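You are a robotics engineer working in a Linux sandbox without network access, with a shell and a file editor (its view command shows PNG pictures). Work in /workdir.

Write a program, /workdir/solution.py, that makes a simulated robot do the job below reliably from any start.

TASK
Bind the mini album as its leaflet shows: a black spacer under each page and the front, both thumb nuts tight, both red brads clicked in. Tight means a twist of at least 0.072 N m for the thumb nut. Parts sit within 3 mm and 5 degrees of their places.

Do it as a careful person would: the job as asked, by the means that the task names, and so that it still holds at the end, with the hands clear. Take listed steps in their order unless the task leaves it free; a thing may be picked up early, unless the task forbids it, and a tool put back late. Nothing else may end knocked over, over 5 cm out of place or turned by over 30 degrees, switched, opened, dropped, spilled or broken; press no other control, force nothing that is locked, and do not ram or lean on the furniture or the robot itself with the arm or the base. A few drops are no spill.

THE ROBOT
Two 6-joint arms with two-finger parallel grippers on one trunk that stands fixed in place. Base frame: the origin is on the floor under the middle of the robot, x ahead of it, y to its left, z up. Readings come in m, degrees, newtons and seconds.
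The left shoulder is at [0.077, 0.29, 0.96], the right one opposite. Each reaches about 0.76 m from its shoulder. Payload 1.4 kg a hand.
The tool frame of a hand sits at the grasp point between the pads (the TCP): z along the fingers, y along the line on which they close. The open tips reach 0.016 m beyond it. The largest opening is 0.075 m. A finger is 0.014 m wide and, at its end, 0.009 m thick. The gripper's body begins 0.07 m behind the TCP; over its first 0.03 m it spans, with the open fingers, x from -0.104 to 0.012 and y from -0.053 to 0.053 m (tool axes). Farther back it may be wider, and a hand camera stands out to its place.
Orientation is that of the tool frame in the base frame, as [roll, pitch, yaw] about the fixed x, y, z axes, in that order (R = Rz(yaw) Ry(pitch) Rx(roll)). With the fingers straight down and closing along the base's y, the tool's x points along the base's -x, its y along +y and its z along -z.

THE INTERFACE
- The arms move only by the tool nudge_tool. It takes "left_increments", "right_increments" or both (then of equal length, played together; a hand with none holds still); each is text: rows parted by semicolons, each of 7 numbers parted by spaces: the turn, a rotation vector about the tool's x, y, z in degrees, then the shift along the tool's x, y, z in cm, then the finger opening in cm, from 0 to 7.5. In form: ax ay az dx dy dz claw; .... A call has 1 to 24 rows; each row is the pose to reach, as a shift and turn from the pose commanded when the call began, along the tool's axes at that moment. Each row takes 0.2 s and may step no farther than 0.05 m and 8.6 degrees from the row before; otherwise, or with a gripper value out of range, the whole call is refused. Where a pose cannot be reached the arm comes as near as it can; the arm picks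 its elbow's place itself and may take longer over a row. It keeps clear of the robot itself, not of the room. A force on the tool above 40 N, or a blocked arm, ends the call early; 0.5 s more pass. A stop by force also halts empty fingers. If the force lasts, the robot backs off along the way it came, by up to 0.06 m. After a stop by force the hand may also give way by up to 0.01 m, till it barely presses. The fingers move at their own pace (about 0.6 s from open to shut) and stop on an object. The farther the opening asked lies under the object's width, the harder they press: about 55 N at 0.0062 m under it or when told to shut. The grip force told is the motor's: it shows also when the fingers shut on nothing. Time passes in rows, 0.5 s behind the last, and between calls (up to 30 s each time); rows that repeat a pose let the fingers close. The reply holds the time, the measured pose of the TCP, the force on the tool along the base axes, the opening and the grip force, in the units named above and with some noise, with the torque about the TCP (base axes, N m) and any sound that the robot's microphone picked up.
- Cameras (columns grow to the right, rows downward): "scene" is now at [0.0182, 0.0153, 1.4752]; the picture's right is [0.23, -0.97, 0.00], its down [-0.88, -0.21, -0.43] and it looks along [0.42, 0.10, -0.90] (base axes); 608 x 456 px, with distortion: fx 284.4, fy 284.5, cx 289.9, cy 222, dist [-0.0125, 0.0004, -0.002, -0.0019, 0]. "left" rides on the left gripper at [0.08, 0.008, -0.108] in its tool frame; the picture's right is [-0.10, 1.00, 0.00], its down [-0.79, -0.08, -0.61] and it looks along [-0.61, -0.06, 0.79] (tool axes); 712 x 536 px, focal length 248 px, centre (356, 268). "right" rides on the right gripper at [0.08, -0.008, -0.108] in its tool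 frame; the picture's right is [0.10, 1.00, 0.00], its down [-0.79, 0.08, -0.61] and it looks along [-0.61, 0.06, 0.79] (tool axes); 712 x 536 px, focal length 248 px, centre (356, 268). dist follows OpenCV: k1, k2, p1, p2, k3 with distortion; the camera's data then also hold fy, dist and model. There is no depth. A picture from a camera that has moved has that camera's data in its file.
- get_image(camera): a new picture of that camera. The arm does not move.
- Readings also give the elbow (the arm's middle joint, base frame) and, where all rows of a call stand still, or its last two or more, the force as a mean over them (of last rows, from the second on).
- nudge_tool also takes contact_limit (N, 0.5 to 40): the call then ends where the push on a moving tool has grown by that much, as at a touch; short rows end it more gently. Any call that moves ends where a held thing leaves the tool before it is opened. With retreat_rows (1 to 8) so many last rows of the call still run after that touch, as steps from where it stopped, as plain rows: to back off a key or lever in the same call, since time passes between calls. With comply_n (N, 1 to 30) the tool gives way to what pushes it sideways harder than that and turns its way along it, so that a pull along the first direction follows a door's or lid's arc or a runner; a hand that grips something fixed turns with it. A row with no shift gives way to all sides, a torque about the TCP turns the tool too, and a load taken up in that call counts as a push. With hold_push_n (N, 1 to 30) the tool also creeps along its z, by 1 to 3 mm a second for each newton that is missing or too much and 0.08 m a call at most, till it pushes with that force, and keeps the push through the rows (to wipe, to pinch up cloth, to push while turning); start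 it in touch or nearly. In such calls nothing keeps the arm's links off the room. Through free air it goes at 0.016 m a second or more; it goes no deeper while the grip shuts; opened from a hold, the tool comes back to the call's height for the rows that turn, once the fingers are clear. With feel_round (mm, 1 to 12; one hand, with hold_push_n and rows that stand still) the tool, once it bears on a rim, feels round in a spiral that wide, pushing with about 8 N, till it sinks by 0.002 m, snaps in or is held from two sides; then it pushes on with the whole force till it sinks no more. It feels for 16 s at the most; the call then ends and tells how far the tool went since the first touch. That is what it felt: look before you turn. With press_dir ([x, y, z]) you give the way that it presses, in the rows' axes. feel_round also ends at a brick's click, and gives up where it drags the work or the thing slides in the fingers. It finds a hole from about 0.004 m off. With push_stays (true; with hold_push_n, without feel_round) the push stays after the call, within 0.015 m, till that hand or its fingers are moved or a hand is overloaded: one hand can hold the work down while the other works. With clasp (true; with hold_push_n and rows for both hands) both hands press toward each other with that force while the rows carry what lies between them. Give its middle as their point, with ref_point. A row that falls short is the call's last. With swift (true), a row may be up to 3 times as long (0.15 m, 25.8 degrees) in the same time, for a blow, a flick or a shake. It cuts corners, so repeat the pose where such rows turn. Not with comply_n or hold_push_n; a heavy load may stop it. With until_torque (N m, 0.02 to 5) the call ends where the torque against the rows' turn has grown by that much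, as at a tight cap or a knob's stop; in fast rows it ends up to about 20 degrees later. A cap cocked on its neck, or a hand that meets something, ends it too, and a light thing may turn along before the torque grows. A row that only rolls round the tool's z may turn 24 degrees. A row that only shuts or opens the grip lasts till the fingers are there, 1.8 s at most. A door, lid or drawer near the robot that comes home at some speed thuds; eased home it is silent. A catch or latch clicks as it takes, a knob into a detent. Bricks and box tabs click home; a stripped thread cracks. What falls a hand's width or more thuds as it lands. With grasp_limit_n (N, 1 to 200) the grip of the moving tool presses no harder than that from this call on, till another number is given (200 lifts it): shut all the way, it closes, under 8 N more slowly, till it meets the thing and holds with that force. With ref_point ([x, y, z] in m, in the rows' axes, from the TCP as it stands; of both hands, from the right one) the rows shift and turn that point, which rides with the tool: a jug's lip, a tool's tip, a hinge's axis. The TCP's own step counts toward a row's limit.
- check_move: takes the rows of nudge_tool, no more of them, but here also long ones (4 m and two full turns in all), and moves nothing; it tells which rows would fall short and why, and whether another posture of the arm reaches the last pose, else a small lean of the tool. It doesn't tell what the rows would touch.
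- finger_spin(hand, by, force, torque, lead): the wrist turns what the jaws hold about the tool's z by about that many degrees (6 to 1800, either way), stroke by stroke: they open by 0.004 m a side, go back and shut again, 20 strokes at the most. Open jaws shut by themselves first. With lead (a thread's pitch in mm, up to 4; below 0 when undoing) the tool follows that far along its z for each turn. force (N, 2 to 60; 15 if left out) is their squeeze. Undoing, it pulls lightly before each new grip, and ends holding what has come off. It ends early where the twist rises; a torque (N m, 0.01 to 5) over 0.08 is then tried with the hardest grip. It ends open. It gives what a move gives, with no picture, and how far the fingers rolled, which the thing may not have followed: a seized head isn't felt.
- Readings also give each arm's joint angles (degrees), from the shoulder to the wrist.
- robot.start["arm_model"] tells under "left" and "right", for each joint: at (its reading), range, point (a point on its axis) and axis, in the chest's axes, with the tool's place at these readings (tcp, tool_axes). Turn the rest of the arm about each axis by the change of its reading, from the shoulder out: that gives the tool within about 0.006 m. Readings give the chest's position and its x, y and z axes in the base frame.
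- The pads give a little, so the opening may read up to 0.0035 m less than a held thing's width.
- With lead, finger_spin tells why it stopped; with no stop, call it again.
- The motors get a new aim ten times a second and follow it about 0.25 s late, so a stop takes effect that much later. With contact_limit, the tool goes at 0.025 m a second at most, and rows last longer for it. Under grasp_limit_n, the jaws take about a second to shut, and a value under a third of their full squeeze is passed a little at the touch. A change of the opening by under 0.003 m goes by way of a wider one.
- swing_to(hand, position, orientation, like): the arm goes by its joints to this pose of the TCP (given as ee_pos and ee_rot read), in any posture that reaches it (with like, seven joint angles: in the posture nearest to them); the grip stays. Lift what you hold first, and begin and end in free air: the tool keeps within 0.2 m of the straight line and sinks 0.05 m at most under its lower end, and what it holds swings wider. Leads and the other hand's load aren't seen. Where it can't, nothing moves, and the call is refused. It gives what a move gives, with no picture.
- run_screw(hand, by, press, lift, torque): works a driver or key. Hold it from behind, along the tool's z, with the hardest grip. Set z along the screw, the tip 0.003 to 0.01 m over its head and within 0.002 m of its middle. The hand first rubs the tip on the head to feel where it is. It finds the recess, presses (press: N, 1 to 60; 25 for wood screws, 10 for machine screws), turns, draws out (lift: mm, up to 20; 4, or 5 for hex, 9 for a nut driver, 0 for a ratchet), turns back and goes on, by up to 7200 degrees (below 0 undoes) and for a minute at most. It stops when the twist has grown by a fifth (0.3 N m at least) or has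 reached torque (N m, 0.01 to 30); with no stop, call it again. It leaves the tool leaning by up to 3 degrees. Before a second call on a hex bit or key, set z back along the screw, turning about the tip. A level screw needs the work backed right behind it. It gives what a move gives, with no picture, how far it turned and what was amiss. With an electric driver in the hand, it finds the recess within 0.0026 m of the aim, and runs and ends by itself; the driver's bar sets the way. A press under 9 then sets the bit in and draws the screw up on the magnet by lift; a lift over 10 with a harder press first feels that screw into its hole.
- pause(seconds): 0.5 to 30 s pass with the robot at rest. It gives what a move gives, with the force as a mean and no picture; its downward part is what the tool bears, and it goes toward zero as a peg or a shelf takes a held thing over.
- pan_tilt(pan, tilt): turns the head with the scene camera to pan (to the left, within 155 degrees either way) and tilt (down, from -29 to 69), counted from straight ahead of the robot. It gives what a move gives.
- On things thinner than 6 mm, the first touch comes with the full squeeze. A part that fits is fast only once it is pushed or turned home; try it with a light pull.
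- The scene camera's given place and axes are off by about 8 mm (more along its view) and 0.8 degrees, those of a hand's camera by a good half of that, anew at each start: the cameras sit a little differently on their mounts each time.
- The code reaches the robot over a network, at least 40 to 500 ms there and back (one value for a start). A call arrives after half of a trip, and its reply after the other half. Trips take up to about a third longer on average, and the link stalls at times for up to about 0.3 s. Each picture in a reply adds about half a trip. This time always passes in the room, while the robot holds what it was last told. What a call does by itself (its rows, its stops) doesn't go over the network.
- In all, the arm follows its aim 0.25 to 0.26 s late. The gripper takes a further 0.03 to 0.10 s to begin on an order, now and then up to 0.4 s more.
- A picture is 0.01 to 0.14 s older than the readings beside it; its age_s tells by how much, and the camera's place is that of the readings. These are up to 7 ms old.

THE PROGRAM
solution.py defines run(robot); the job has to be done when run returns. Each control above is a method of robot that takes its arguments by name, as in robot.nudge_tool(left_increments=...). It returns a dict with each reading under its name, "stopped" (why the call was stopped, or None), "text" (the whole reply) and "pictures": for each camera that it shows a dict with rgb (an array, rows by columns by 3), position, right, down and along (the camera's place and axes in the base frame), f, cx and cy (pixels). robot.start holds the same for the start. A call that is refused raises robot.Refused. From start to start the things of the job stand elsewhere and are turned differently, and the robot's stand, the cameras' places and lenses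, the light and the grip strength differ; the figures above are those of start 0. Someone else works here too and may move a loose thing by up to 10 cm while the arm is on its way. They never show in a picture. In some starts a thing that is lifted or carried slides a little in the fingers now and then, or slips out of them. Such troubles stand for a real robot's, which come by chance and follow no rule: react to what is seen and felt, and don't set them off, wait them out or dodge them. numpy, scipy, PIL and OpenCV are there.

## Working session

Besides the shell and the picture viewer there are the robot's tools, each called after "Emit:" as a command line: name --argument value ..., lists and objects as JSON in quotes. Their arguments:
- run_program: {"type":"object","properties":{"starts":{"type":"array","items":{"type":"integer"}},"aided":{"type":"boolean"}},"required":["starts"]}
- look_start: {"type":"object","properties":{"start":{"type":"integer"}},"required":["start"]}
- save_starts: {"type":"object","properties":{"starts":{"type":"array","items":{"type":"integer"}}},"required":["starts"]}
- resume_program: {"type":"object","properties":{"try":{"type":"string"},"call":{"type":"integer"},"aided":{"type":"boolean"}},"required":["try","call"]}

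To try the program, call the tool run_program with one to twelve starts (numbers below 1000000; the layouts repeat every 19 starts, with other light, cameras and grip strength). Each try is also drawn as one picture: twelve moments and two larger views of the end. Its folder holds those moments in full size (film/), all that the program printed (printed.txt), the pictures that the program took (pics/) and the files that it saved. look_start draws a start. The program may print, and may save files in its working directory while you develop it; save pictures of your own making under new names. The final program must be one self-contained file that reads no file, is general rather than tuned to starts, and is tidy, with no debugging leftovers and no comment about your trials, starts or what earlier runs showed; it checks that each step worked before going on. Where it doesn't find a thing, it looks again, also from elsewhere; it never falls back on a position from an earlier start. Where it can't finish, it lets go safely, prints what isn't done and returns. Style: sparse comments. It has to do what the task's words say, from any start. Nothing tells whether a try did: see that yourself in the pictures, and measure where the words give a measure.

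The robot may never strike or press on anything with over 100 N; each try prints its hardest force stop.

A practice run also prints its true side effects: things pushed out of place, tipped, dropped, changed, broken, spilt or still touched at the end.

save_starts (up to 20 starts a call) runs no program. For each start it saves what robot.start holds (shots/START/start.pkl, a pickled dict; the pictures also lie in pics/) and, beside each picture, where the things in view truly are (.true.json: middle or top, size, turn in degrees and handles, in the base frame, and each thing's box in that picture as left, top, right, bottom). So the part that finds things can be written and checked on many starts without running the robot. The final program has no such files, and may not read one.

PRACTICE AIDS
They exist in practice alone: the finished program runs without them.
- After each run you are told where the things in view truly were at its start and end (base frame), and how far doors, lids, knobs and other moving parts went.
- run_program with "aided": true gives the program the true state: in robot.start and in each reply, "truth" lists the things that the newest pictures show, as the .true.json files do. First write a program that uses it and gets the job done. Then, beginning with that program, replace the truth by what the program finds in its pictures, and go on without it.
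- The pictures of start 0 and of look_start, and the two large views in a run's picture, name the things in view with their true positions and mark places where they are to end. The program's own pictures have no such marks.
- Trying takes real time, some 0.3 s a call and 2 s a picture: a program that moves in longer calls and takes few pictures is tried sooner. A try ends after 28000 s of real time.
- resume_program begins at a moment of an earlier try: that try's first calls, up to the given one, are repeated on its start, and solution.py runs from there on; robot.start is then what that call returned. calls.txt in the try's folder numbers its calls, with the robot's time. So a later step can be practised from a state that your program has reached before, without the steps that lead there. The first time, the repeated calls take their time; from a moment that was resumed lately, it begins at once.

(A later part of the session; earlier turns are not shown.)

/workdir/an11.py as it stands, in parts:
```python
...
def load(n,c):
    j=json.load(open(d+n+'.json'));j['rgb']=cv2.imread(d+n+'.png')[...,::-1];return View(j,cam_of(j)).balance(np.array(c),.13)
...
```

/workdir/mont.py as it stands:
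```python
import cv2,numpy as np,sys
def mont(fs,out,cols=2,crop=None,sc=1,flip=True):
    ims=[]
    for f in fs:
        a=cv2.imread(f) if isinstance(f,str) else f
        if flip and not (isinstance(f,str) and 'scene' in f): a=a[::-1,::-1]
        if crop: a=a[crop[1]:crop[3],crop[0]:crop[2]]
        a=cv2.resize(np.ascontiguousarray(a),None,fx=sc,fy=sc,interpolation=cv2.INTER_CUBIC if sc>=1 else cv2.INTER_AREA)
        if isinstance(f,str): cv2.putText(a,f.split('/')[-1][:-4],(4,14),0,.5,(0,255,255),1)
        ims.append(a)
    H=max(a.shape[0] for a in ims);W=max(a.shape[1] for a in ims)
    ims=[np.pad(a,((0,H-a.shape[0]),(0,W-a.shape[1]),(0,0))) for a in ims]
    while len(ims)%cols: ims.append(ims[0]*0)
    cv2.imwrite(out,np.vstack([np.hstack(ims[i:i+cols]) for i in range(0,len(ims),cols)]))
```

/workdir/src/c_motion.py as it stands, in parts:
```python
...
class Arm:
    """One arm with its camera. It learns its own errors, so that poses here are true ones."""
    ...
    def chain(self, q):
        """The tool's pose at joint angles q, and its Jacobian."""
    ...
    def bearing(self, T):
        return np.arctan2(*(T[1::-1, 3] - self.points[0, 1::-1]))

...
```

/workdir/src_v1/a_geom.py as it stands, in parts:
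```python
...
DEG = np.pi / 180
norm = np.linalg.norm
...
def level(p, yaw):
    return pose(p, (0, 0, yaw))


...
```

```bash
cd /workdir && cat > an21.py <<'E'
from lib import *
class R:
    def __init__(s,n): s.start=pickle.load(open(f'shots/{n}/start.pkl','rb'))
D=[]
for s in (3,7):
    L=pickle.load(open(f'runs/009_start{s}/log.pkl','rb'));A={h:Arm(R(s),h) for h in('left','right')}
    for l in L:
        if l[0]=='step':
            _,h,q0,g,q1,s0=l;a=A[h];T0,Tg,T1=[a.chain(q)[0] for q in(q0,g,q1)]
            b=level((0,0,0),a.bearing(Tg))[:3,:3]
            D.append(np.r_[(Tg-T0)[:3,3]@b*1e3,(T1-Tg)[:3,3]@b*1e3,(g-q0)/DEG,(q1-g)/DEG,s0,Tg[2,3]])
D=np.array(D);n=norm(D[:,:3],axis=1)
for lo,hi in((0,1),(1,2),(2,4),(4,9),(9,20),(20,60),(60,500)):
    k=(n>=lo)&(n<hi);print(lo,hi,k.sum(),'mad',np.median(abs(D[k,3:6]),0)*1.48,'mean',D[k,3:6].mean(0),'J',np.median(abs(D[k,12:18]),0)*1.48)
k=n<20
for j in range(6):
    d=D[k,6+j];r=D[k,12+j];s0=D[k,18+j];o=[]
    for lo,hi in((0,.05),(.05,.15),(.15,.3),(.3,.6),(.6,1.5),(1.5,9)):
        for rev in(0,1):
            m=(abs(d)>=lo)&(abs(d)<hi)&((np.sign(d)*s0<0)==rev)
            o.append('%5.2f/%.2f'%(np.median(r[m]*np.sign(d[m])),np.std(r[m]*np.sign(d[m]))) if m.sum()>4 else '    -     ')
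    print(j,' '.join(o))
E
python3 an21.py; sed -n '/==== nut call 566/,/==== nut call 623/p' runs/009_start7/trace.txt | cut -c1-330 | grep -v "walnut\|learn"
```

```text
0 1 48 mad [0.91 0.37 0.79] mean [-0.06 -0.03 -0.04] J [0.07 0.1  0.28 0.22 0.13 0.11]
1 2 201 mad [1.14 0.65 1.25] mean [ 0.02 -0.01 -0.02] J [0.1  0.16 0.34 0.27 0.12 0.15]
2 4 169 mad [1.16 0.73 1.29] mean [ 0.07 -0.01  0.06] J [0.1  0.28 0.37 0.32 0.16 0.17]
4 9 132 mad [1.   0.6  2.08] mean [-0.23 -0.01  0.77] J [0.09 0.29 0.45 0.47 0.15 0.17]
9 20 162 mad [1.37 0.6  2.3 ] mean [-0.03  0.03 -0.14] J [0.06 0.41 0.49 0.44 0.14 0.16]
20 60 128 mad [1.71 0.65 2.18] mean [-0.14  0.09 -0.45] J [0.06 0.39 0.68 0.46 0.13 0.11]
60 500 86 mad [2.05 1.32 2.03] mean [-0.02  0.   -0.52] J [0.2  0.53 0.86 0.47 0.27 0.35]
0  0.01/0.07 -0.03/0.07  0.03/0.09 -0.05/0.10  0.05/0.12 -0.06/0.11  0.02/0.10  0.09/0.13  0.08/0.09  0.04/0.17     -          -     
1  0.04/0.20 -0.02/0.13  0.08/0.22 -0.06/0.13  0.09/0.25 -0.07/0.26  0.00/0.32  0.05/0.39 -0.07/0.41 -0.11/0.39  0.08/0.55  0.35/0.25
2  0.21/0.26 -0.17/0.32  0.08/0.29 -0.12/0.30  0.11/0.40  0.01/0.29 -0.02/0.46  0.15/0.43 -0.06/0.52  0.33/0.46 -0.07/0.45  0.24/0.53
3  0.10/0.23 -0.06/0.20  0.07/0.27 -0.08/0.27  0.09/0.27  0.01/0.28  0.09/0.37  0.13/0.36 -0.01/0.43  0.09/0.50 -0.10/0.62  0.12/0.44
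4  0.00/0.13 -0.02/0.13  0.02/0.14 -0.02/0.13  0.02/0.17 -0.02/0.15  0.05/0.21  0.03/0.15 -0.15/0.28 -0.00/0.24     -       0.08/0.27
5  0.01/0.14 -0.02/0.13  0.12/0.19  0.01/0.15 -0.01/0.23  0.01/0.18  0.17/0.14  0.08/0.19 -0.03/0.33  0.27/0.19     -          -     
  778  screw_on ==== nut call 566
  780    TEXT stops so far: 1, the hardest at 40 N
  780    go -> [366. -17. 874.] x1 off [-0.26  0.31  0.03] [-0.05 -0.11  0.  ] F [-4.8, 4.5, -2.7] w 65.8
  784    TEXT stops so far: 1, the hardest at 40 N
  784    go -> [ 250.  370. 1000.] x1 off [-3.94 -1.54 -0.9 ] [-0.72 -0.11 -0.19] F [-1.2, -2.0, -1.2] w 65.8
  788    TEXT stops so far: 1, the hardest at 40 N
  788    go -> [443. -13. 874.] x1 off [ 5.54 -0.73 -1.53] [-0.2  -0.39 -0.83] F [7.3, 5.7, 1.5] w 75.2
  789    TEXT stops so far: 1, the hardest at 40 N
  789    go -> [443. -13. 874.] x1 off [-2.15 -0.17 -0.17] [-0.11  0.56  0.25] F [4.7, 2.2, 0.5] w 75.2
  789     o138 brass 1.0 25 [-2.77 -0.14 -0.19 -0.01 -0.01 -0.  ] (2 fits)
  789   scout -> [480.9 -89.2 749.3] yaw 0.0 lean 0.0
  789  screw_on ==== nut call 571
  789   plan -> nut cost 12 right grip [-1. -1. 20.] tilt 15
  791   TEXT stops so far: 1, the hardest at 40 N
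  791   go -> [480. -90. 844.] x1 off [1.21 0.62 1.13] [ 0.35 -0.28  0.29] F [4.7, 2.5, -2.6] w 36.1
  792   TEXT stops so far: 1, the hardest at 40 N
  792   go -> [480. -90. 814.] x1 off [-1.14 -0.58 -2.07] [-0.17  0.33  0.16] F [1.3, -0.1, 1.2] w 36.1
  792     o139 brass 0.97 37 [-0.99  0.03 -0.34  0.01 -0.   -0.  ] 
  792   sight_knob -> True [479.8 -89.3 749.1] yaw 0.0 lean 0.0 sd [1.48 0.94 2.3 ]
  794   TEXT stops so far: 1, the hardest at 40 N
  794   go -> [479. -90. 787.] x1 off [-0.12  0.07  1.06] [ 0.09 -0.01 -0.32] F [1.0, -0.1, 2.4] w 36.1
  794     o140 brass 1.0 40 [-0.26  0.04 -0.52 -0.   -0.02  0.  ] 
  794   sight_knob -> True [479.9 -89.1 748.3] yaw 0.0 lean 0.0 sd [1.25 0.78 1.7 ]
  795   TEXT stops so far: 1, the hardest at 40 N
  795   go -> [479. -90. 775.] x1 off [-2.07 -1.28 -2.8 ] [-0.3   0.57 -0.04] F [-1.5, 0.1, 0.8] w 36.1
  795     o141 brass 1.0 41 [ 0.37  0.39  0.05  0.01 -0.02 -0.  ] 
  795   sight_knob -> True [479.8 -89.  748.7] yaw 0.0 lean 0.0 sd [1.12 0.71 1.34]
  797   TEXT stops so far: 1, the hardest at 40 N
  798   TEXT stops so far: 1, the hardest at 40 N
  799   TEXT stops so far: 1, the hardest at 40 N
  800   TEXT stops so far: 1, the hardest at 40 N
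  802   TEXT stops so far: 1, the hardest at 40 N
  802   go -> [479. -89. 769.] x5 off [-0.28 -0.19  0.5 ] [ 0.09 -0.01 -0.14] F [-0.2, 0.0, -0.6] w 36.1
  802     o142 brass 0.98 43 [-0.19 -0.    0.93  0.01 -0.02 -0.  ] 
  802   sight_knob -> True [479.8 -88.9 749.3] yaw 0.0 lean 0.0 sd [1.05 0.67 1.17]
  804   TEXT stops so far: 1, the hardest at 40 N
  804   grip -> w 16.7 f 30.1
  805   TEXT stops so far: 1, the hardest at 40 N
  805   go -> [479. -91. 781.] x1 off [2.37 1.16 3.55] [ 0.17 -0.35 -0.  ] F [1.0, 0.5, -2.7] w 16.7
  807   TEXT stops so far: 1, the hardest at 40 N
  807   go -> [481. -89. 844.] x1 off [-1.49 -0.92 -0.72] [-0.05  0.11  0.1 ] F [1.0, 1.3, -2.1] w 16.7
  809   TEXT stops so far: 1, the hardest at 40 N
  809   go -> [364. -30. 844.] x1 off [ 1.48  1.92 -0.13] [ 0.   -0.25 -0.05] F [5.4, 3.9, -2.0] w 16.7
  810   TEXT stops so far: 1, the hardest at 40 N
  810   go -> [364. -30. 827.] x1 off [-0.87 -0.26 -1.85] [-0.21  0.19 -0.17] F [-3.5, -2.3, 2.0] w 16.7
  810     o143 brass 0.91 23 [-0.01 -0.01  0.2   0.02 -0.05 -0.  ] 
  810   check -> [ 40.3  -29.2   10.63  -0.57   0.48  44.44]
  812   TEXT stops so far: 1, the hardest at 40 N
  813   TEXT stops so far: 1, the hardest at 40 N
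  813   go -> [364. -30. 818.] x2 off [-1.06 -0.35 -0.49] [-0.1   0.15  0.11] F [-1.3, -1.3, -0.2] w 16.7
  813     o144 brass 0.87 23 [-0.02 -0.01  0.08  0.01 -0.05  0.  ] 
  813   check -> [ 40.05 -30.37   3.07  -0.27   0.31  44.69]
  815   TEXT stops so far: 1, the hardest at 40 N
  815   go -> [364. -30. 814.] x1 off [1.73 1.08 2.04] [ 0.44 -0.38  0.19] F [-0.1, 0.6, 0.7] w 16.7
  816   TEXT stops so far: 1, the hardest at 40 N
  816   grip -> w 25.7 f 0.1
  818   TEXT stops so far: 1, the hardest at 40 N
  818   go -> [366. -28. 841.] x1 off [1.26 1.93 1.52] [ 0.5  -0.44 -0.  ] F [1.2, 1.1, -0.4] w 25.7
  818  screw_on ==== nut call 596
  818   plan -> nut cost 8 right grip [-0. -0. 19.] tilt 0
  820   TEXT stops so far: 1, the hardest at 40 N
  820   go -> [368. -27. 859.] x1 off [-1.59 -0.82 -1.14] [ 0.02 -0.13  0.13] F [-0.7, -1.7, -0.9] w 35.4
  820   TEXT stops so far: 1, the hardest at 40 N
  820   go -> [368. -27. 859.] x1 off [ 1.26  0.93 -0.29] [-0.37  0.31  0.03] F [2.0, 2.3, 0.9] w 35.4
  820     o145 brass 0.94 34 [ 0.68  0.34  0.29  0.   -0.   -0.  ] 
  820   sight_knob -> True [368.3 -27.  795.1] yaw 0.0 lean 0.0 sd [0.34 0.35 0.49]
  822   TEXT stops so far: 1, the hardest at 40 N
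  822   go -> [368. -27. 832.] x1 off [-2.89  0.15 -0.44] [ 0.05  0.09 -0.23] F [-0.2, -0.9, 0.9] w 35.4
  822     o146 brass 1.0 38 [-0.71 -0.61  2.5  -0.   -0.   -0.  ] 
  822   sight_knob -> True [368.4 -26.9 795.3] yaw 0.0 lean 0.0 sd [0.33 0.33 0.61]
  825   TEXT stops so far: 1, the hardest at 40 N
  825   go -> [368. -27. 821.] x1 off [ 0.72 -0.87 -0.94] [ 0.42 -0.55  0.31] F [-4.8, -3.0, 0.1] w 35.4
  825     o147 brass 0.98 42 [0.27 0.38 0.34 0.   0.   0.  ] 
  825   sight_knob -> True [368.6 -26.6 795.5] yaw 0.0 lean 0.0 sd [0.36 0.39 0.66]
  827   TEXT stops so far: 1, the hardest at 40 N
  827   go -> [369. -27. 815.] x1 off [ 0.35  0.57 -0.37] [-0.16 -0.16  0.01] F [-2.4, -1.6, -0.7] w 35.4
  827     o148 brass 0.98 42 [ 0.18 -0.16 -0.65  0.01  0.01  0.  ] 
  827   sight_knob -> True [368.6 -26.9 795.4] yaw 0.0 lean 0.0 sd [0.38 0.41 0.72]
  829   TEXT stops so far: 1, the hardest at 40 N
  829   grip -> w 16.7 f 26.0
  831   TEXT stops so far: 1, the hardest at 40 N
  831   go -> [370. -25. 826.] x1 off [-0.3  -0.05  1.34] [-0.1   0.03 -0.05] F [-0.4, -0.8, -0.9] w 16.7
  832   TEXT stops so far: 1, the hardest at 40 N
  832   go -> [370. -25. 844.] x1 off [-0.67 -0.52 -0.8 ] [-0.03 -0.04  0.11] F [-0.4, 0.5, -1.5] w 16.7
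  833   TEXT stops so far: 1, the hardest at 40 N
  833   go -> [359.  21. 844.] x1 off [-1.73  0.77 -1.  ] [ 0.28 -0.32  0.15] F [-2.3, -2.7, 0.0] w 16.7
  835   TEXT stops so far: 1, the hardest at 40 N
  835   go -> [359.  21. 834.] x1 off [0.18 1.6  0.22] [-0.05 -0.12  0.03] F [-2.9, -2.4, -0.5] w 16.7
  835     o149 brass 0.86 22 [ 0.05 -0.02  1.22 -0.    0.02  0.  ] 
  835   check -> [-0.7   0.76 21.81  0.2   0.26 44.47]
  836   TEXT stops so far: 1, the hardest at 40 N
  838   TEXT stops so far: 1, the hardest at 40 N
  839   TEXT stops so far: 1, the hardest at 40 N
  840   TEXT stops so far: 1, the hardest at 40 N
  840   go -> [359.  21. 824.] x4 off [0.1  0.03 0.17] [0.04 0.27 0.24] F [-7.2, -7.7, 0.8] w 16.7
  840     o150 brass 0.82 22 [ 0.11 -0.05  1.27  0.01  0.03 -0.  ] 
  840   check -> [-0.33  0.24 10.75 -1.12  0.77 44.75]
  841   TEXT stops so far: 1, the hardest at 40 N
  841   go -> [359.  21. 818.] x1 off [0.11 0.43 2.72] [-0.22 -0.46 -0.09] F [7.5, 6.7, -0.1] w 16.7
  841     o151 brass 0.91 22 [ 0.1  -0.    1.22 -0.01  0.02  0.  ] 
  841   check -> [ 0.55 -0.01  6.46  0.3  -0.46 44.35]
  905   TEXT stops so far: 1, the hardest at 40 N
  908   TEXT stops so far: 1, the hardest at 40 N
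  908   grip -> w 25.8 f 0.0
  910   TEXT stops so far: 1, the hardest at 40 N
  910   go -> [358.  17. 835.] x1 off [ 1.09  0.59 -3.19] [-0.24  0.15 -0.05] F [0.2, 0.2, -0.8] w 25.8
  910  screw_on ==== nut call 623
```

```bash
cd /workdir && cat > an22.py <<'E'
from lib import *
class R:
    def __init__(s,n): s.start=pickle.load(open(f'shots/{n}/start.pkl','rb'))
for s in (3,7):
  L=pickle.load(open(f'runs/009_start{s}/log.pkl','rb'));A={h:Arm(R(s),h) for h in('left','right')}
  for hh in ('right','left'):
    D=[];last=None
    for l in L:
        if l[0]=='sense' and l[1]==hh: last=l
        if l[0]=='step' and l[1]==hh:
            _,h,q0,g,q1,s0=l;a=A[h];T0,Tg,T1=[a.chain(q)[0] for q in(q0,g,q1)]
            b=level((0,0,0),a.bearing(Tg))[:3,:3]
            J=a.chain(q1)[1];tau=J.T@np.r_[last[4],last[5]]
            D.append(np.r_[(Tg-T0)[:3,3]@b*1e3,(T1-Tg)[:3,3]@b*1e3,(g-q0)/DEG,(q1-g)/DEG,s0,tau,last[7]])
    D=np.array(D);n=norm(D[:,:3],axis=1);k=np.where(n<12)[0];k=k[k>3]
    print(s,hh,len(k),'sd',D[k,12:18].std(0),D[k,3:6].std(0))
    for lag in(1,2,3): print(' lag',lag,np.array([np.corrcoef(D[k,c],D[k-lag,c])[0,1] for c in list(range(12,18))+[3,4,5]]))
    print(' cross',np.corrcoef(D[k,13:16].T)[[0,0,1],[1,2,2]])
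    print(' tau corr',np.array([np.corrcoef(D[k,12+j],D[k-1,24+j])[0,1] for j in range(6)]),np.array([np.corrcoef(D[k,12+j],D[k,24+j])[0,1] for j in range(6)]),D[k,24:30].std(0))
    if s==3 and hh=='right':
        for r in D[14:50]: print('%4.0f'%r[-1],' '.join('%6.2f%6.2f%6.2f |'%(r[6+j],r[12+j],r[24+j]) for j in(0,1,2,3)))
E
python3 an22.py; grep -n "def\|robot\." x2.py | head -30; grep -v "^left\|^right" runs/009_start7/printed.txt | head -30 | cut -c1-200
```

```text
3 right 189 sd [0.1  0.29 0.39 0.37 0.14 0.17] [1.26 0.72 2.07]
 lag 1 [-0.07 -0.25 -0.38 -0.22 -0.16 -0.23 -0.38 -0.08 -0.16]
 lag 2 [-0.38 -0.24 -0.2  -0.16 -0.38 -0.32 -0.12 -0.42 -0.08]
 lag 3 [-0.08  0.1   0.2   0.1   0.01  0.06  0.11 -0.01  0.07]
 cross [-0.41  0.19 -0.79]
 tau corr [-0.12 -0.18 -0.05 -0.05  0.07  0.02] [-0.12  0.4  -0.21  0.29  0.15 -0.13] [0.27 0.7  1.11 0.83 0.11 0.12]
 108  11.83 -0.04  0.16 | -25.74  0.17 -0.05 |  48.19 -0.23 -0.59 |   1.79 -0.11 -0.54 |
 109   0.04  0.18 -0.27 |  -0.07 -0.02 -0.38 |   0.37  0.03 -0.49 |  -0.13  0.09 -0.22 |
 112  -0.90  0.02 -0.03 |   3.51  0.25  0.20 |  -3.38 -0.05  0.93 |  -0.55 -0.50  0.81 |
 114  -0.02 -0.20  0.21 |  -0.26  0.06 -0.21 |   0.07 -0.13 -0.78 |   0.51  0.02 -0.68 |
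 115   0.20 -0.03 -0.18 |  -0.06 -0.24 -0.49 |   0.14  0.14 -0.96 |  -0.01  0.01 -0.68 |
 118   0.07  0.03 -0.38 |   0.94 -0.31 -0.77 |   0.34 -0.44  0.51 |  -1.13  1.28  0.95 |
 120  -0.00  0.03  0.16 |  -0.94  0.52  0.59 |  -1.20  0.36  0.29 |   2.14 -1.23 -0.06 |
 122  -0.17  0.01  0.14 |   0.16 -0.24 -0.21 |   0.54  0.62 -0.26 |  -0.90 -0.52 -0.14 |
 124  -0.01  0.01  0.14 |   0.22  0.37  0.62 |  -0.59 -0.25  1.10 |   0.51  0.31  0.74 |
 125  -0.00 -0.04  0.62 |  -0.38 -0.14 -0.93 |   0.26  0.41 -2.56 |  -0.31 -0.46 -1.99 |
 128   0.01 -0.02 -0.43 |   0.95 -0.35 -0.77 |  -0.23 -0.30  0.05 |  -0.36  0.27  0.48 |
 130  -0.00  0.00  0.22 |  -0.93  0.80  1.02 |  -1.21 -0.52  1.02 |   2.14  0.77  0.40 |
 132   0.02 -0.07 -0.17 |  -0.20 -0.45 -0.17 |   1.56  0.25 -0.70 |  -2.08 -0.40 -0.59 |
 134   0.07  0.14  0.06 |   0.43  0.20  0.38 |  -0.21  0.21  1.50 |   0.37  0.10  1.26 |
 135  -0.14 -0.16  0.09 |  -0.22 -0.42 -0.60 |  -0.17 -0.05 -0.95 |  -0.14 -0.63 -0.60 |
 136   0.16 -0.06 -0.45 |   0.40  0.24 -0.55 |   0.10 -0.10 -0.47 |   0.58  0.50 -0.15 |
 138   0.06  0.06  0.01 |  -0.26  0.13  0.64 |   0.14  0.04  1.00 |  -0.54  0.12  0.64 |
 139  -0.06 -0.03  1.11 |  -0.13  0.09 -0.92 |  -0.03 -0.68 -2.47 |  -0.13  0.39 -1.93 |
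 141   0.03 -0.03 -0.14 |  -0.10 -0.42 -0.02 |   0.69  0.70 -0.40 |  -0.40 -0.51 -0.38 |
 143  -0.00  0.00 -0.10 |   0.67 -0.07  0.18 |  -1.20  0.33  0.05 |   0.89 -0.18 -0.05 |
 144  -0.00  0.00 -0.30 |   0.06 -0.08  0.53 |  -0.32  0.24  0.91 |   0.18  0.07  0.57 |
 145   0.00 -0.00 -0.19 |   0.08  0.13  1.30 |  -0.23 -0.04  1.38 |  -0.08 -0.06  0.59 |
 148   0.07 -0.00  0.35 |   0.65 -0.66 -1.01 |   0.48  0.26 -0.35 |  -0.97 -0.28  0.22 |
 150  -0.00  0.00 -0.21 |  -0.95  0.75  0.15 |  -1.18 -0.58  0.09 |   2.13  0.39 -0.01 |
 152  -0.17  0.10  0.11 |   0.13 -0.14  0.39 |   0.89  0.44  0.92 |  -1.05 -0.32  0.71 |
 153  -0.09 -0.09  0.32 |   0.11 -0.12  0.33 |  -0.39  0.38  0.40 |   0.28 -0.27  0.20 |
 154   0.09 -0.07 -0.15 |   0.11 -0.15  0.87 |  -0.37  0.41  1.46 |   0.26 -0.21  0.96 |
 155   0.07 -0.07 -0.12 |   0.15  0.09  1.20 |  -0.40 -0.57  2.87 |   0.20  0.29  2.15 |
 157   0.07  0.18 -0.16 |  -0.10  0.20 -0.20 |   0.59 -0.55 -0.16 |  -0.30  0.20 -0.02 |
 158  -0.18 -0.06  0.17 |  -0.21  0.15  0.13 |   0.57  0.35 -0.53 |  -0.21  0.03 -0.58 |
 160   0.07 -0.03 -0.06 |  -0.17 -0.57  0.77 |  -0.31  0.42  0.76 |  -0.06 -0.39  0.31 |
 162   0.09  0.08  0.04 |   0.66 -0.01  0.28 |  -0.57 -0.21  0.88 |   0.52 -0.04  0.74 |
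 163  -0.08  0.08  0.32 |   0.00  0.52 -0.72 |   0.23 -0.41 -0.55 |   0.03  0.10 -0.14 |
 164  -0.08 -0.08  0.35 |  -0.53 -0.37 -0.37 |   0.43  0.41 -0.63 |  -0.12  0.17 -0.42 |
 166   0.08  0.00 -0.02 |   0.35 -0.16  0.25 |  -0.39  0.35  0.54 |  -0.19 -0.40  0.41 |
 168  -0.00  0.00  0.38 |   0.46 -0.21 -0.93 |   0.94 -0.75 -0.14 |  -1.46  0.63  0.41 |
3 left 91 sd [0.11 0.36 0.49 0.43 0.12 0.18] [1.39 0.63 1.85]
 lag 1 [-0.11 -0.24 -0.21 -0.15 -0.14 -0.07 -0.18 -0.19 -0.14]
 lag 2 [-0.23 -0.32 -0.44 -0.4  -0.25 -0.02 -0.02 -0.03  0.06]
 lag 3 [-0.09  0.34  0.15  0.16  0.02 -0.1  -0.17 -0.09  0.18]
 cross [-0.65  0.44 -0.84]
 tau corr [-0.28  0.01 -0.02 -0.1   0.15  0.04] [-0.12  0.25 -0.31  0.37  0.18 -0.25] [0.28 0.66 1.   0.71 0.12 0.07]
7 right 238 sd [0.1  0.29 0.43 0.38 0.15 0.19] [1.17 0.63 2.11]
 lag 1 [-0.09 -0.07 -0.4  -0.15  0.02 -0.22 -0.41 -0.15 -0.1 ]
 lag 2 [-0.32 -0.22  0.04 -0.1  -0.28 -0.39  0.01 -0.28 -0.01]
 lag 3 [-0.1  -0.07 -0.07 -0.04 -0.14  0.02  0.12 -0.03  0.1 ]
 cross [-0.48  0.26 -0.82]
 tau corr [-0.2   0.1  -0.14  0.06  0.08 -0.07] [-0.15  0.29 -0.03  0.09 -0.02 -0.03] [0.27 0.75 1.12 0.85 0.1  0.1 ]
7 left 75 sd [0.09 0.21 0.39 0.4  0.17 0.14] [1.44 0.59 1.56]
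 lag 1 [-0.2  -0.16 -0.36 -0.25  0.08 -0.34 -0.15 -0.21 -0.02]
 lag 2 [-0.03 -0.15 -0.12 -0.08 -0.22 -0.11 -0.23  0.03 -0.06]
 lag 3 [-0.2   0.02  0.06 -0.01 -0.25  0.08 -0.2  -0.2  -0.03]
 cross [-0.44  0.32 -0.78]
 tau corr [-0.14 -0.1  -0.17  0.14  0.03  0.12] [-0.14  0.53 -0.14  0.15  0.08 -0.14] [0.29 0.66 1.18 0.82 0.12 0.06]
3:def _work(self):
4:    rng = np.random.default_rng(1); R, L = self.arms; out = []; dyn = []
5:    def scan(arm, x, y, hd, t):
8:        txt = self.robot.check_move(**{arm.side + '_increments': ';'.join(' '.join('%.4f' % v for v in (*turn_of(T) / DEG, *T[:3, 3] * 100, 7.5)) for T in rows)})['text']
12:    if self.robot.start['head pan, tilt'][0] > 13:
33:    def play(Ts, tag, pic=True):
not home blue
the right arm was stopped: stopped in row 4 (right hand): the force on the tool passed its limit at 40 N (the readings are from after the stop); the commanded pose is now the measured one
not home spacer
not home front
t: 904.6
t: 1057.5
the brad lies out of reach
the brad lies out of reach
the brad lies out of reach
the brad lies out of reach
the brad lies out of reach
Traceback (most recent call last):
  File "solution.py", line 1302, in run
    if _STATE is None: _run0(robot)
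                       ~~~~~^^^^^^^
  File "solution.py", line 1146, in run
    Job(robot).work()
    ~~~~~~~~~~~~~~~^^
  File "solution.py", line 1005, in work
    raise Trouble('the %s is not fitted' % part.name)
<run_path>.Trouble: the brad is not fitted
```

```bash
cd /workdir && grep -n -B12 -A8 "STOPPED" runs/009_start7/trace.txt | grep -v "TEXT\|learn" | cut -c1-170 | head -30; grep -B3 "lies_home -> False" runs/009_start[37]/trace.txt -h | grep -v TEXT| cut -c1-150; grep -h "calibrate ->" runs/009_start*/trace.txt; grep -h "plan -> nut" runs/009_start3/trace.txt | head -3;  grep -h "walnut" runs/009_start7/trace.txt | tail -12 | cut -c1-100; ls runs/009_start7/o15*; python3 -c "
from mont import *
mont(['runs/009_start7/o%d.jpg'%i for i in (142,148,150,151)],'v/a.png',2,sc=.85,flip=False)"
```

```text
313-  303     o060 red 0.96 332 [ 0.   -0.01 -0.03  0.12  0.07  0.01] 
314-  303     o060 walnut 0.97 277 [-0.5   0.35  2.16  0.6  -1.57  0.26] 
316-  303   check -> [ 0.61 -0.39  1.46  0.61 -0.21  1.31]
317-  306   go -> [369. -21. 813.] x1 off [-0.46 -0.75 -0.98] [-0.09  0.11  0.08] F [0.7, -1.2, 1.3] w 56.6
318-  306     o061 red 0.94 332 [ 0.09 -0.02 -0.12  0.07 -0.07  0.02] 
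319-  306     o061 walnut 0.79 315 [ 0.52 -0.11  1.61  1.36 -1.83  0.26] 
321-  306   check -> [-0.22 -0.89 -6.01 -0.22 -0.75 -6.32]
322-  308   go -> [369. -21. 792.] x1 off [-0.85  0.2  16.  ] [-0.04  0.27  0.19] F [-2.2, -3.0, 9.5] w 56.6
325:  309   STOPPED stopped in row 4 (right hand): the force on the tool passed its limit at 40 N (the readings are from after the stop); the commanded pose is now the me
326-  309   go TROUBLE the right arm was stopped: stopped in row 4 (right hand): the force on the tool passed its limit at 40 N (the readings are from after the stop); th
327-  309   bind TROUBLE the right arm was stopped: stopped in row 4 (right hand): the force on the tool passed its limit at 40 N (the readings are from after the stop); 
328-  309  recover red
330-  310   go -> [368. -20. 832.] x2 off [1.19 0.58 2.32] [-0.24 -0.39  0.04] F [0.5, 0.1, -1.7] w 56.6
332-  314   go -> [ 571. -231.  832.] x1 off [1.14 0.16 0.72] [-0.57 -0.4   0.33] F [0.2, 0.9, -0.5] w 56.6
  424      o067 black 0.31 173 [-0.13  2.33 -0.04  1.26  0.16  0.76] 
  424      o067 walnut 0.87 618 [ 0.44  0.57  0.49 -0.23 -0.34  0.08] 
  424    learn [ 0.44  0.57  0.49 -0.23 -0.34  0.08] -> [ 0.02  0.07  0.11 -0.14 -0.12  0.02]
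  424   lies_home -> False
--
  685      o104 black 0.8 197 [-5.18  0.51  7.45  3.46  0.43  0.23] 
  685      o104 walnut 0.9 602 [ 0.05  0.33 -0.1  -1.23  0.5  -0.08] 
  685    learn [ 0.05  0.33 -0.1  -1.23  0.5  -0.08] -> [ 0.    0.11 -0.21 -0.86  0.27 -0.1 ]
  685   lies_home -> False
--
  160      o026 blue 0.34 483 [ 2.86  0.99  7.63  4.17  3.36 -0.01] 
  160      o026 walnut 0.96 204 [-1.76 -0.02  0.38 -0.12 -0.5   0.15] 
  160    learn [-1.76 -0.02  0.38 -0.12 -0.5   0.15] -> [-1.1   0.01 -0.05 -0.07 -0.33  0.07]
  160   lies_home -> False
--
  491      o092 black 0.63 180 [-3.9   0.2   4.45 -2.63 -0.9  -0.12] 
  491      o092 walnut 0.86 588 [ 0.15  0.37  0.5  -0.11  0.42 -0.09] 
  491    learn [ 0.15  0.37  0.5  -0.11  0.42 -0.09] -> [-0.03  0.03  0.03 -0.12  0.25 -0.06]
  491   lies_home -> False
--
  778      o137 black 0.77 444 [-0.04 -0.21  1.99  6.37  0.38 -0.19] 
  778      o137 walnut 0.86 504 [ 0.14 -0.29  0.39 -0.37 -0.27 -0.11] 
  778    learn [ 0.14 -0.29  0.39 -0.37 -0.27 -0.11] -> [ 0.    0.04  0.15 -0.27 -0.13 -0.06]
  778   lies_home -> False
   59  calibrate -> left J [-0.31  0.11  0.6   2.88 -0.6  -0.54] sag [-0.38 -1.17 -1.16] base [ 4.83  3.79 16.54] tool [-0.05 -0.08 -0.83  0.22 -0.11  0.06]
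   84  calibrate -> right J [-0.01 -0.45  0.37 -1.2   0.49  1.02] sag [-0.39 -0.42 -0.78] base [-16.66   0.69  16.42] tool [ 0.03 -0.16 -0.63 -0.27 -0.1   0.11]
   58  calibrate -> left J [ 0.29 -0.51 -0.32 -1.07 -0.5  -2.52] sag [-0.34 -0.51 -0.84] base [ 1.04 10.95  3.03] tool [-0.29  0.54 -0.2  -0.05  0.3   0.16]
   86  calibrate -> right J [ 0.   -0.59 -0.08 -2.36  1.8   3.  ] sag [-0.01 -0.35 -0.87] base [-8.51 11.19  4.15] tool [ 0.43  0.51 -0.45 -0.15 -0.23  0.21]
   56  calibrate -> left J [-0.58 -0.14  0.58  1.24  0.13  2.81] sag [-0.04 -0.97 -1.1 ] base [-0.22  2.66  4.44] tool [ 0.   -0.26 -0.5   0.21 -0.04 -0.22]
   81  calibrate -> right J [ 0.6   0.11  0.27  0.07  2.08 -0.42] sag [-0.08 -0.68 -0.81] base [-2.8   4.39  5.65] tool [-0.08  0.2  -0.38 -0.24 -0.2  -0.06]
  762   plan -> nut cost 20 right grip [-5. -2. 20.] tilt 30
  801   plan -> nut cost 12 right grip [-1. -1. 20.] tilt 15
  839   plan -> nut cost 12 right grip [-1. -1. 20.] tilt 15
  841     o151 walnut 0.79 1078 [-0.64  0.28  1.   -0.56 -0.44 -0.03] 
  936     o159 walnut 0.9 952 [ 0.15 -0.39 -0.88 -1.07  0.52  0.02] 
  938     o160 walnut 0.88 976 [ 0.32 -0.32 -0.02 -0.35  0.21  0.02] 
  947     o161 walnut 0.85 809 [ 0.14  0.07  0.74 -1.16  0.17  0.05] 
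  949     o162 walnut 0.86 817 [ 0.61  0.03 -0.64 -1.13  0.29  0.23] 
  950     o163 walnut 0.9 845 [-0.54 -0.   -0.99 -0.9   0.34  0.18] 
  956     o164 walnut 0.91 850 [ 0.01  0.39 -0.45 -0.74 -0.22  0.02] 
  964     o165 walnut 0.74 946 [ 0.29  0.44 -0.85  0.96  0.51  0.41] 
  967     o166 walnut 0.79 1007 [0.55 0.05 0.38 1.04 0.52 0.03] 
  976     o167 walnut 0.77 1010 [0.01 0.61 0.3  0.84 0.35 0.23] 
  984     o168 walnut 0.79 1011 [-0.1   0.03 -0.1   0.74  0.3   0.08] 
  986     o169 walnut 0.77 1028 [0.08 0.6  0.11 0.72 0.27 0.02] 
runs/009_start7/o150.jpg
runs/009_start7/o151.jpg
runs/009_start7/o154.jpg
runs/009_start7/o155.jpg
runs/009_start7/o156.jpg
runs/009_start7/o157.jpg
runs/009_start7/o158.jpg
runs/009_start7/o159.jpg
```

View /workdir/v/a.png

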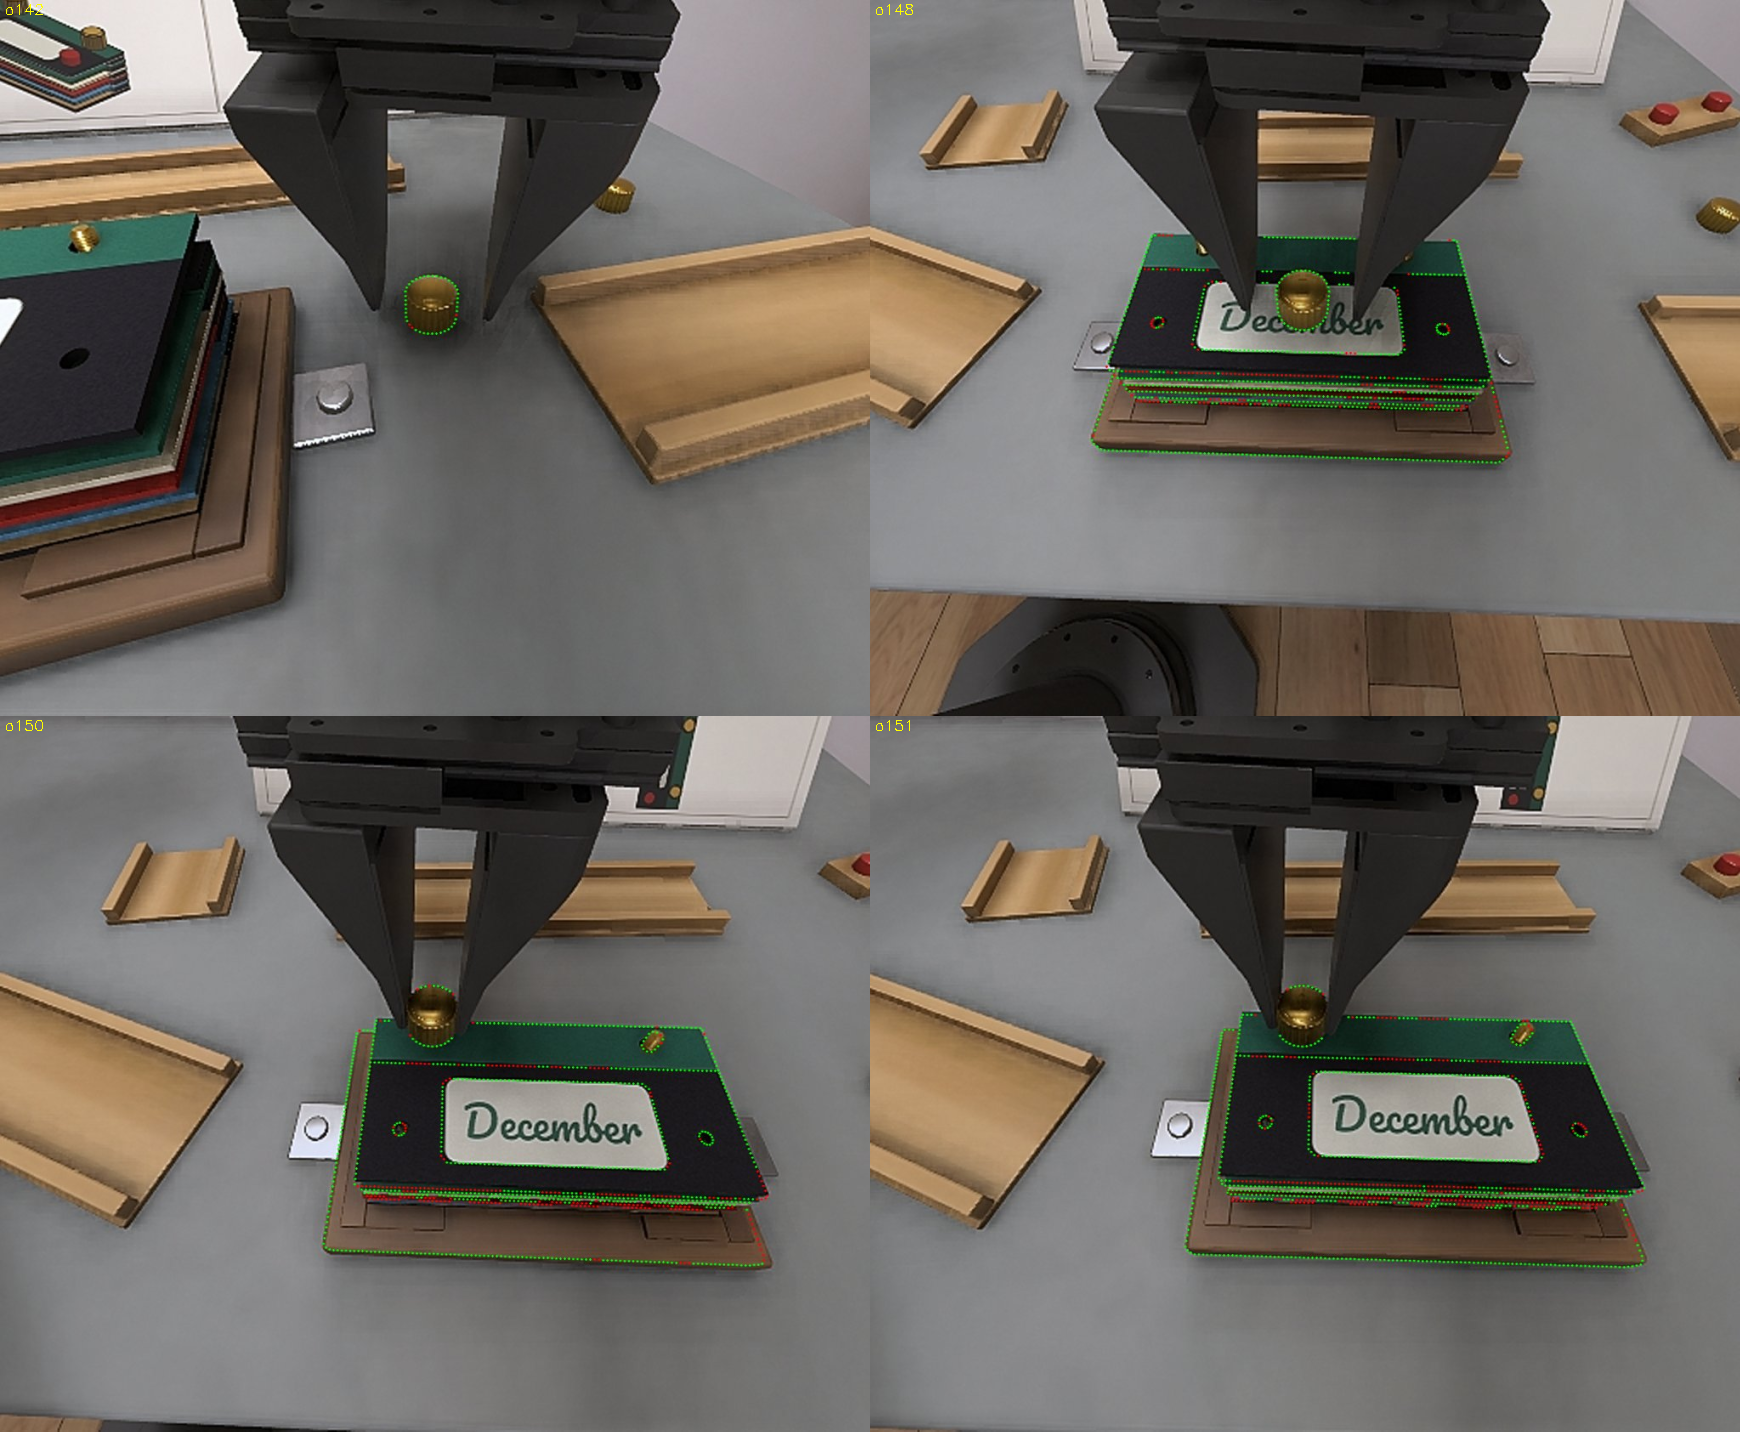

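```bash
cd /workdir && grep -n "o0[34][0-9] " runs/009_start7/trace.txt | sed -n '14,26p' | cut -c1-110; python3 -c "
from mont import *
mont(['runs/009_start7/o%03d.jpg'%i for i in (26,40,44,61,62,65)],'v/a.png',3,sc=.58,flip=False)"
```

```text
186:  204     o036 walnut 0.91 564 [-0.02 -0.   -0.6   0.35 -0.18  0.13] 
190:  206     o037 black 0.81 107 [-0.23 -0.14  0.14 -0.25  6.12  0.  ] (16 fits)
191:  206     o037 walnut 0.87 546 [-0.17 -0.3  -0.3  -0.27  0.18 -0.03] 
195:  209     o038 black 0.93 106 [ 0.25  0.16 -0.13  0.19 -0.12  0.02] 
196:  209     o038 walnut 0.88 572 [ 0.01  0.5   0.93  0.6  -0.08  0.1 ] 
200:  218     o039 black 0.92 106 [-0.11 -0.02  0.1   0.01  0.04  0.  ] 
201:  218     o039 walnut 0.91 539 [ 0.17 -0.18 -0.48  0.01  0.04 -0.  ] 
205:  222     o040 black 0.93 106 [ 0.05 -0.   -0.06  0.1  -0.03 -0.01] 
206:  222     o040 walnut 0.9 563 [-0.4  -0.09  0.19  0.34 -0.07 -0.  ] 
210:  224     o041 black 0.93 106 [ 0.49  0.12 -0.54 -0.33 -0.16 -0.01] 
211:  224     o041 walnut 0.9 540 [ 0.21  0.1   0.09 -0.02 -0.    0.  ] 
217:  229      o042 black 0.89 169 [-0.01  0.31 -0.23  0.46 -0.1  -0.14] 
218:  229      o042 walnut 0.9 537 [-0.27  0.32  0.05 -0.12  0.2   0.05] 
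```

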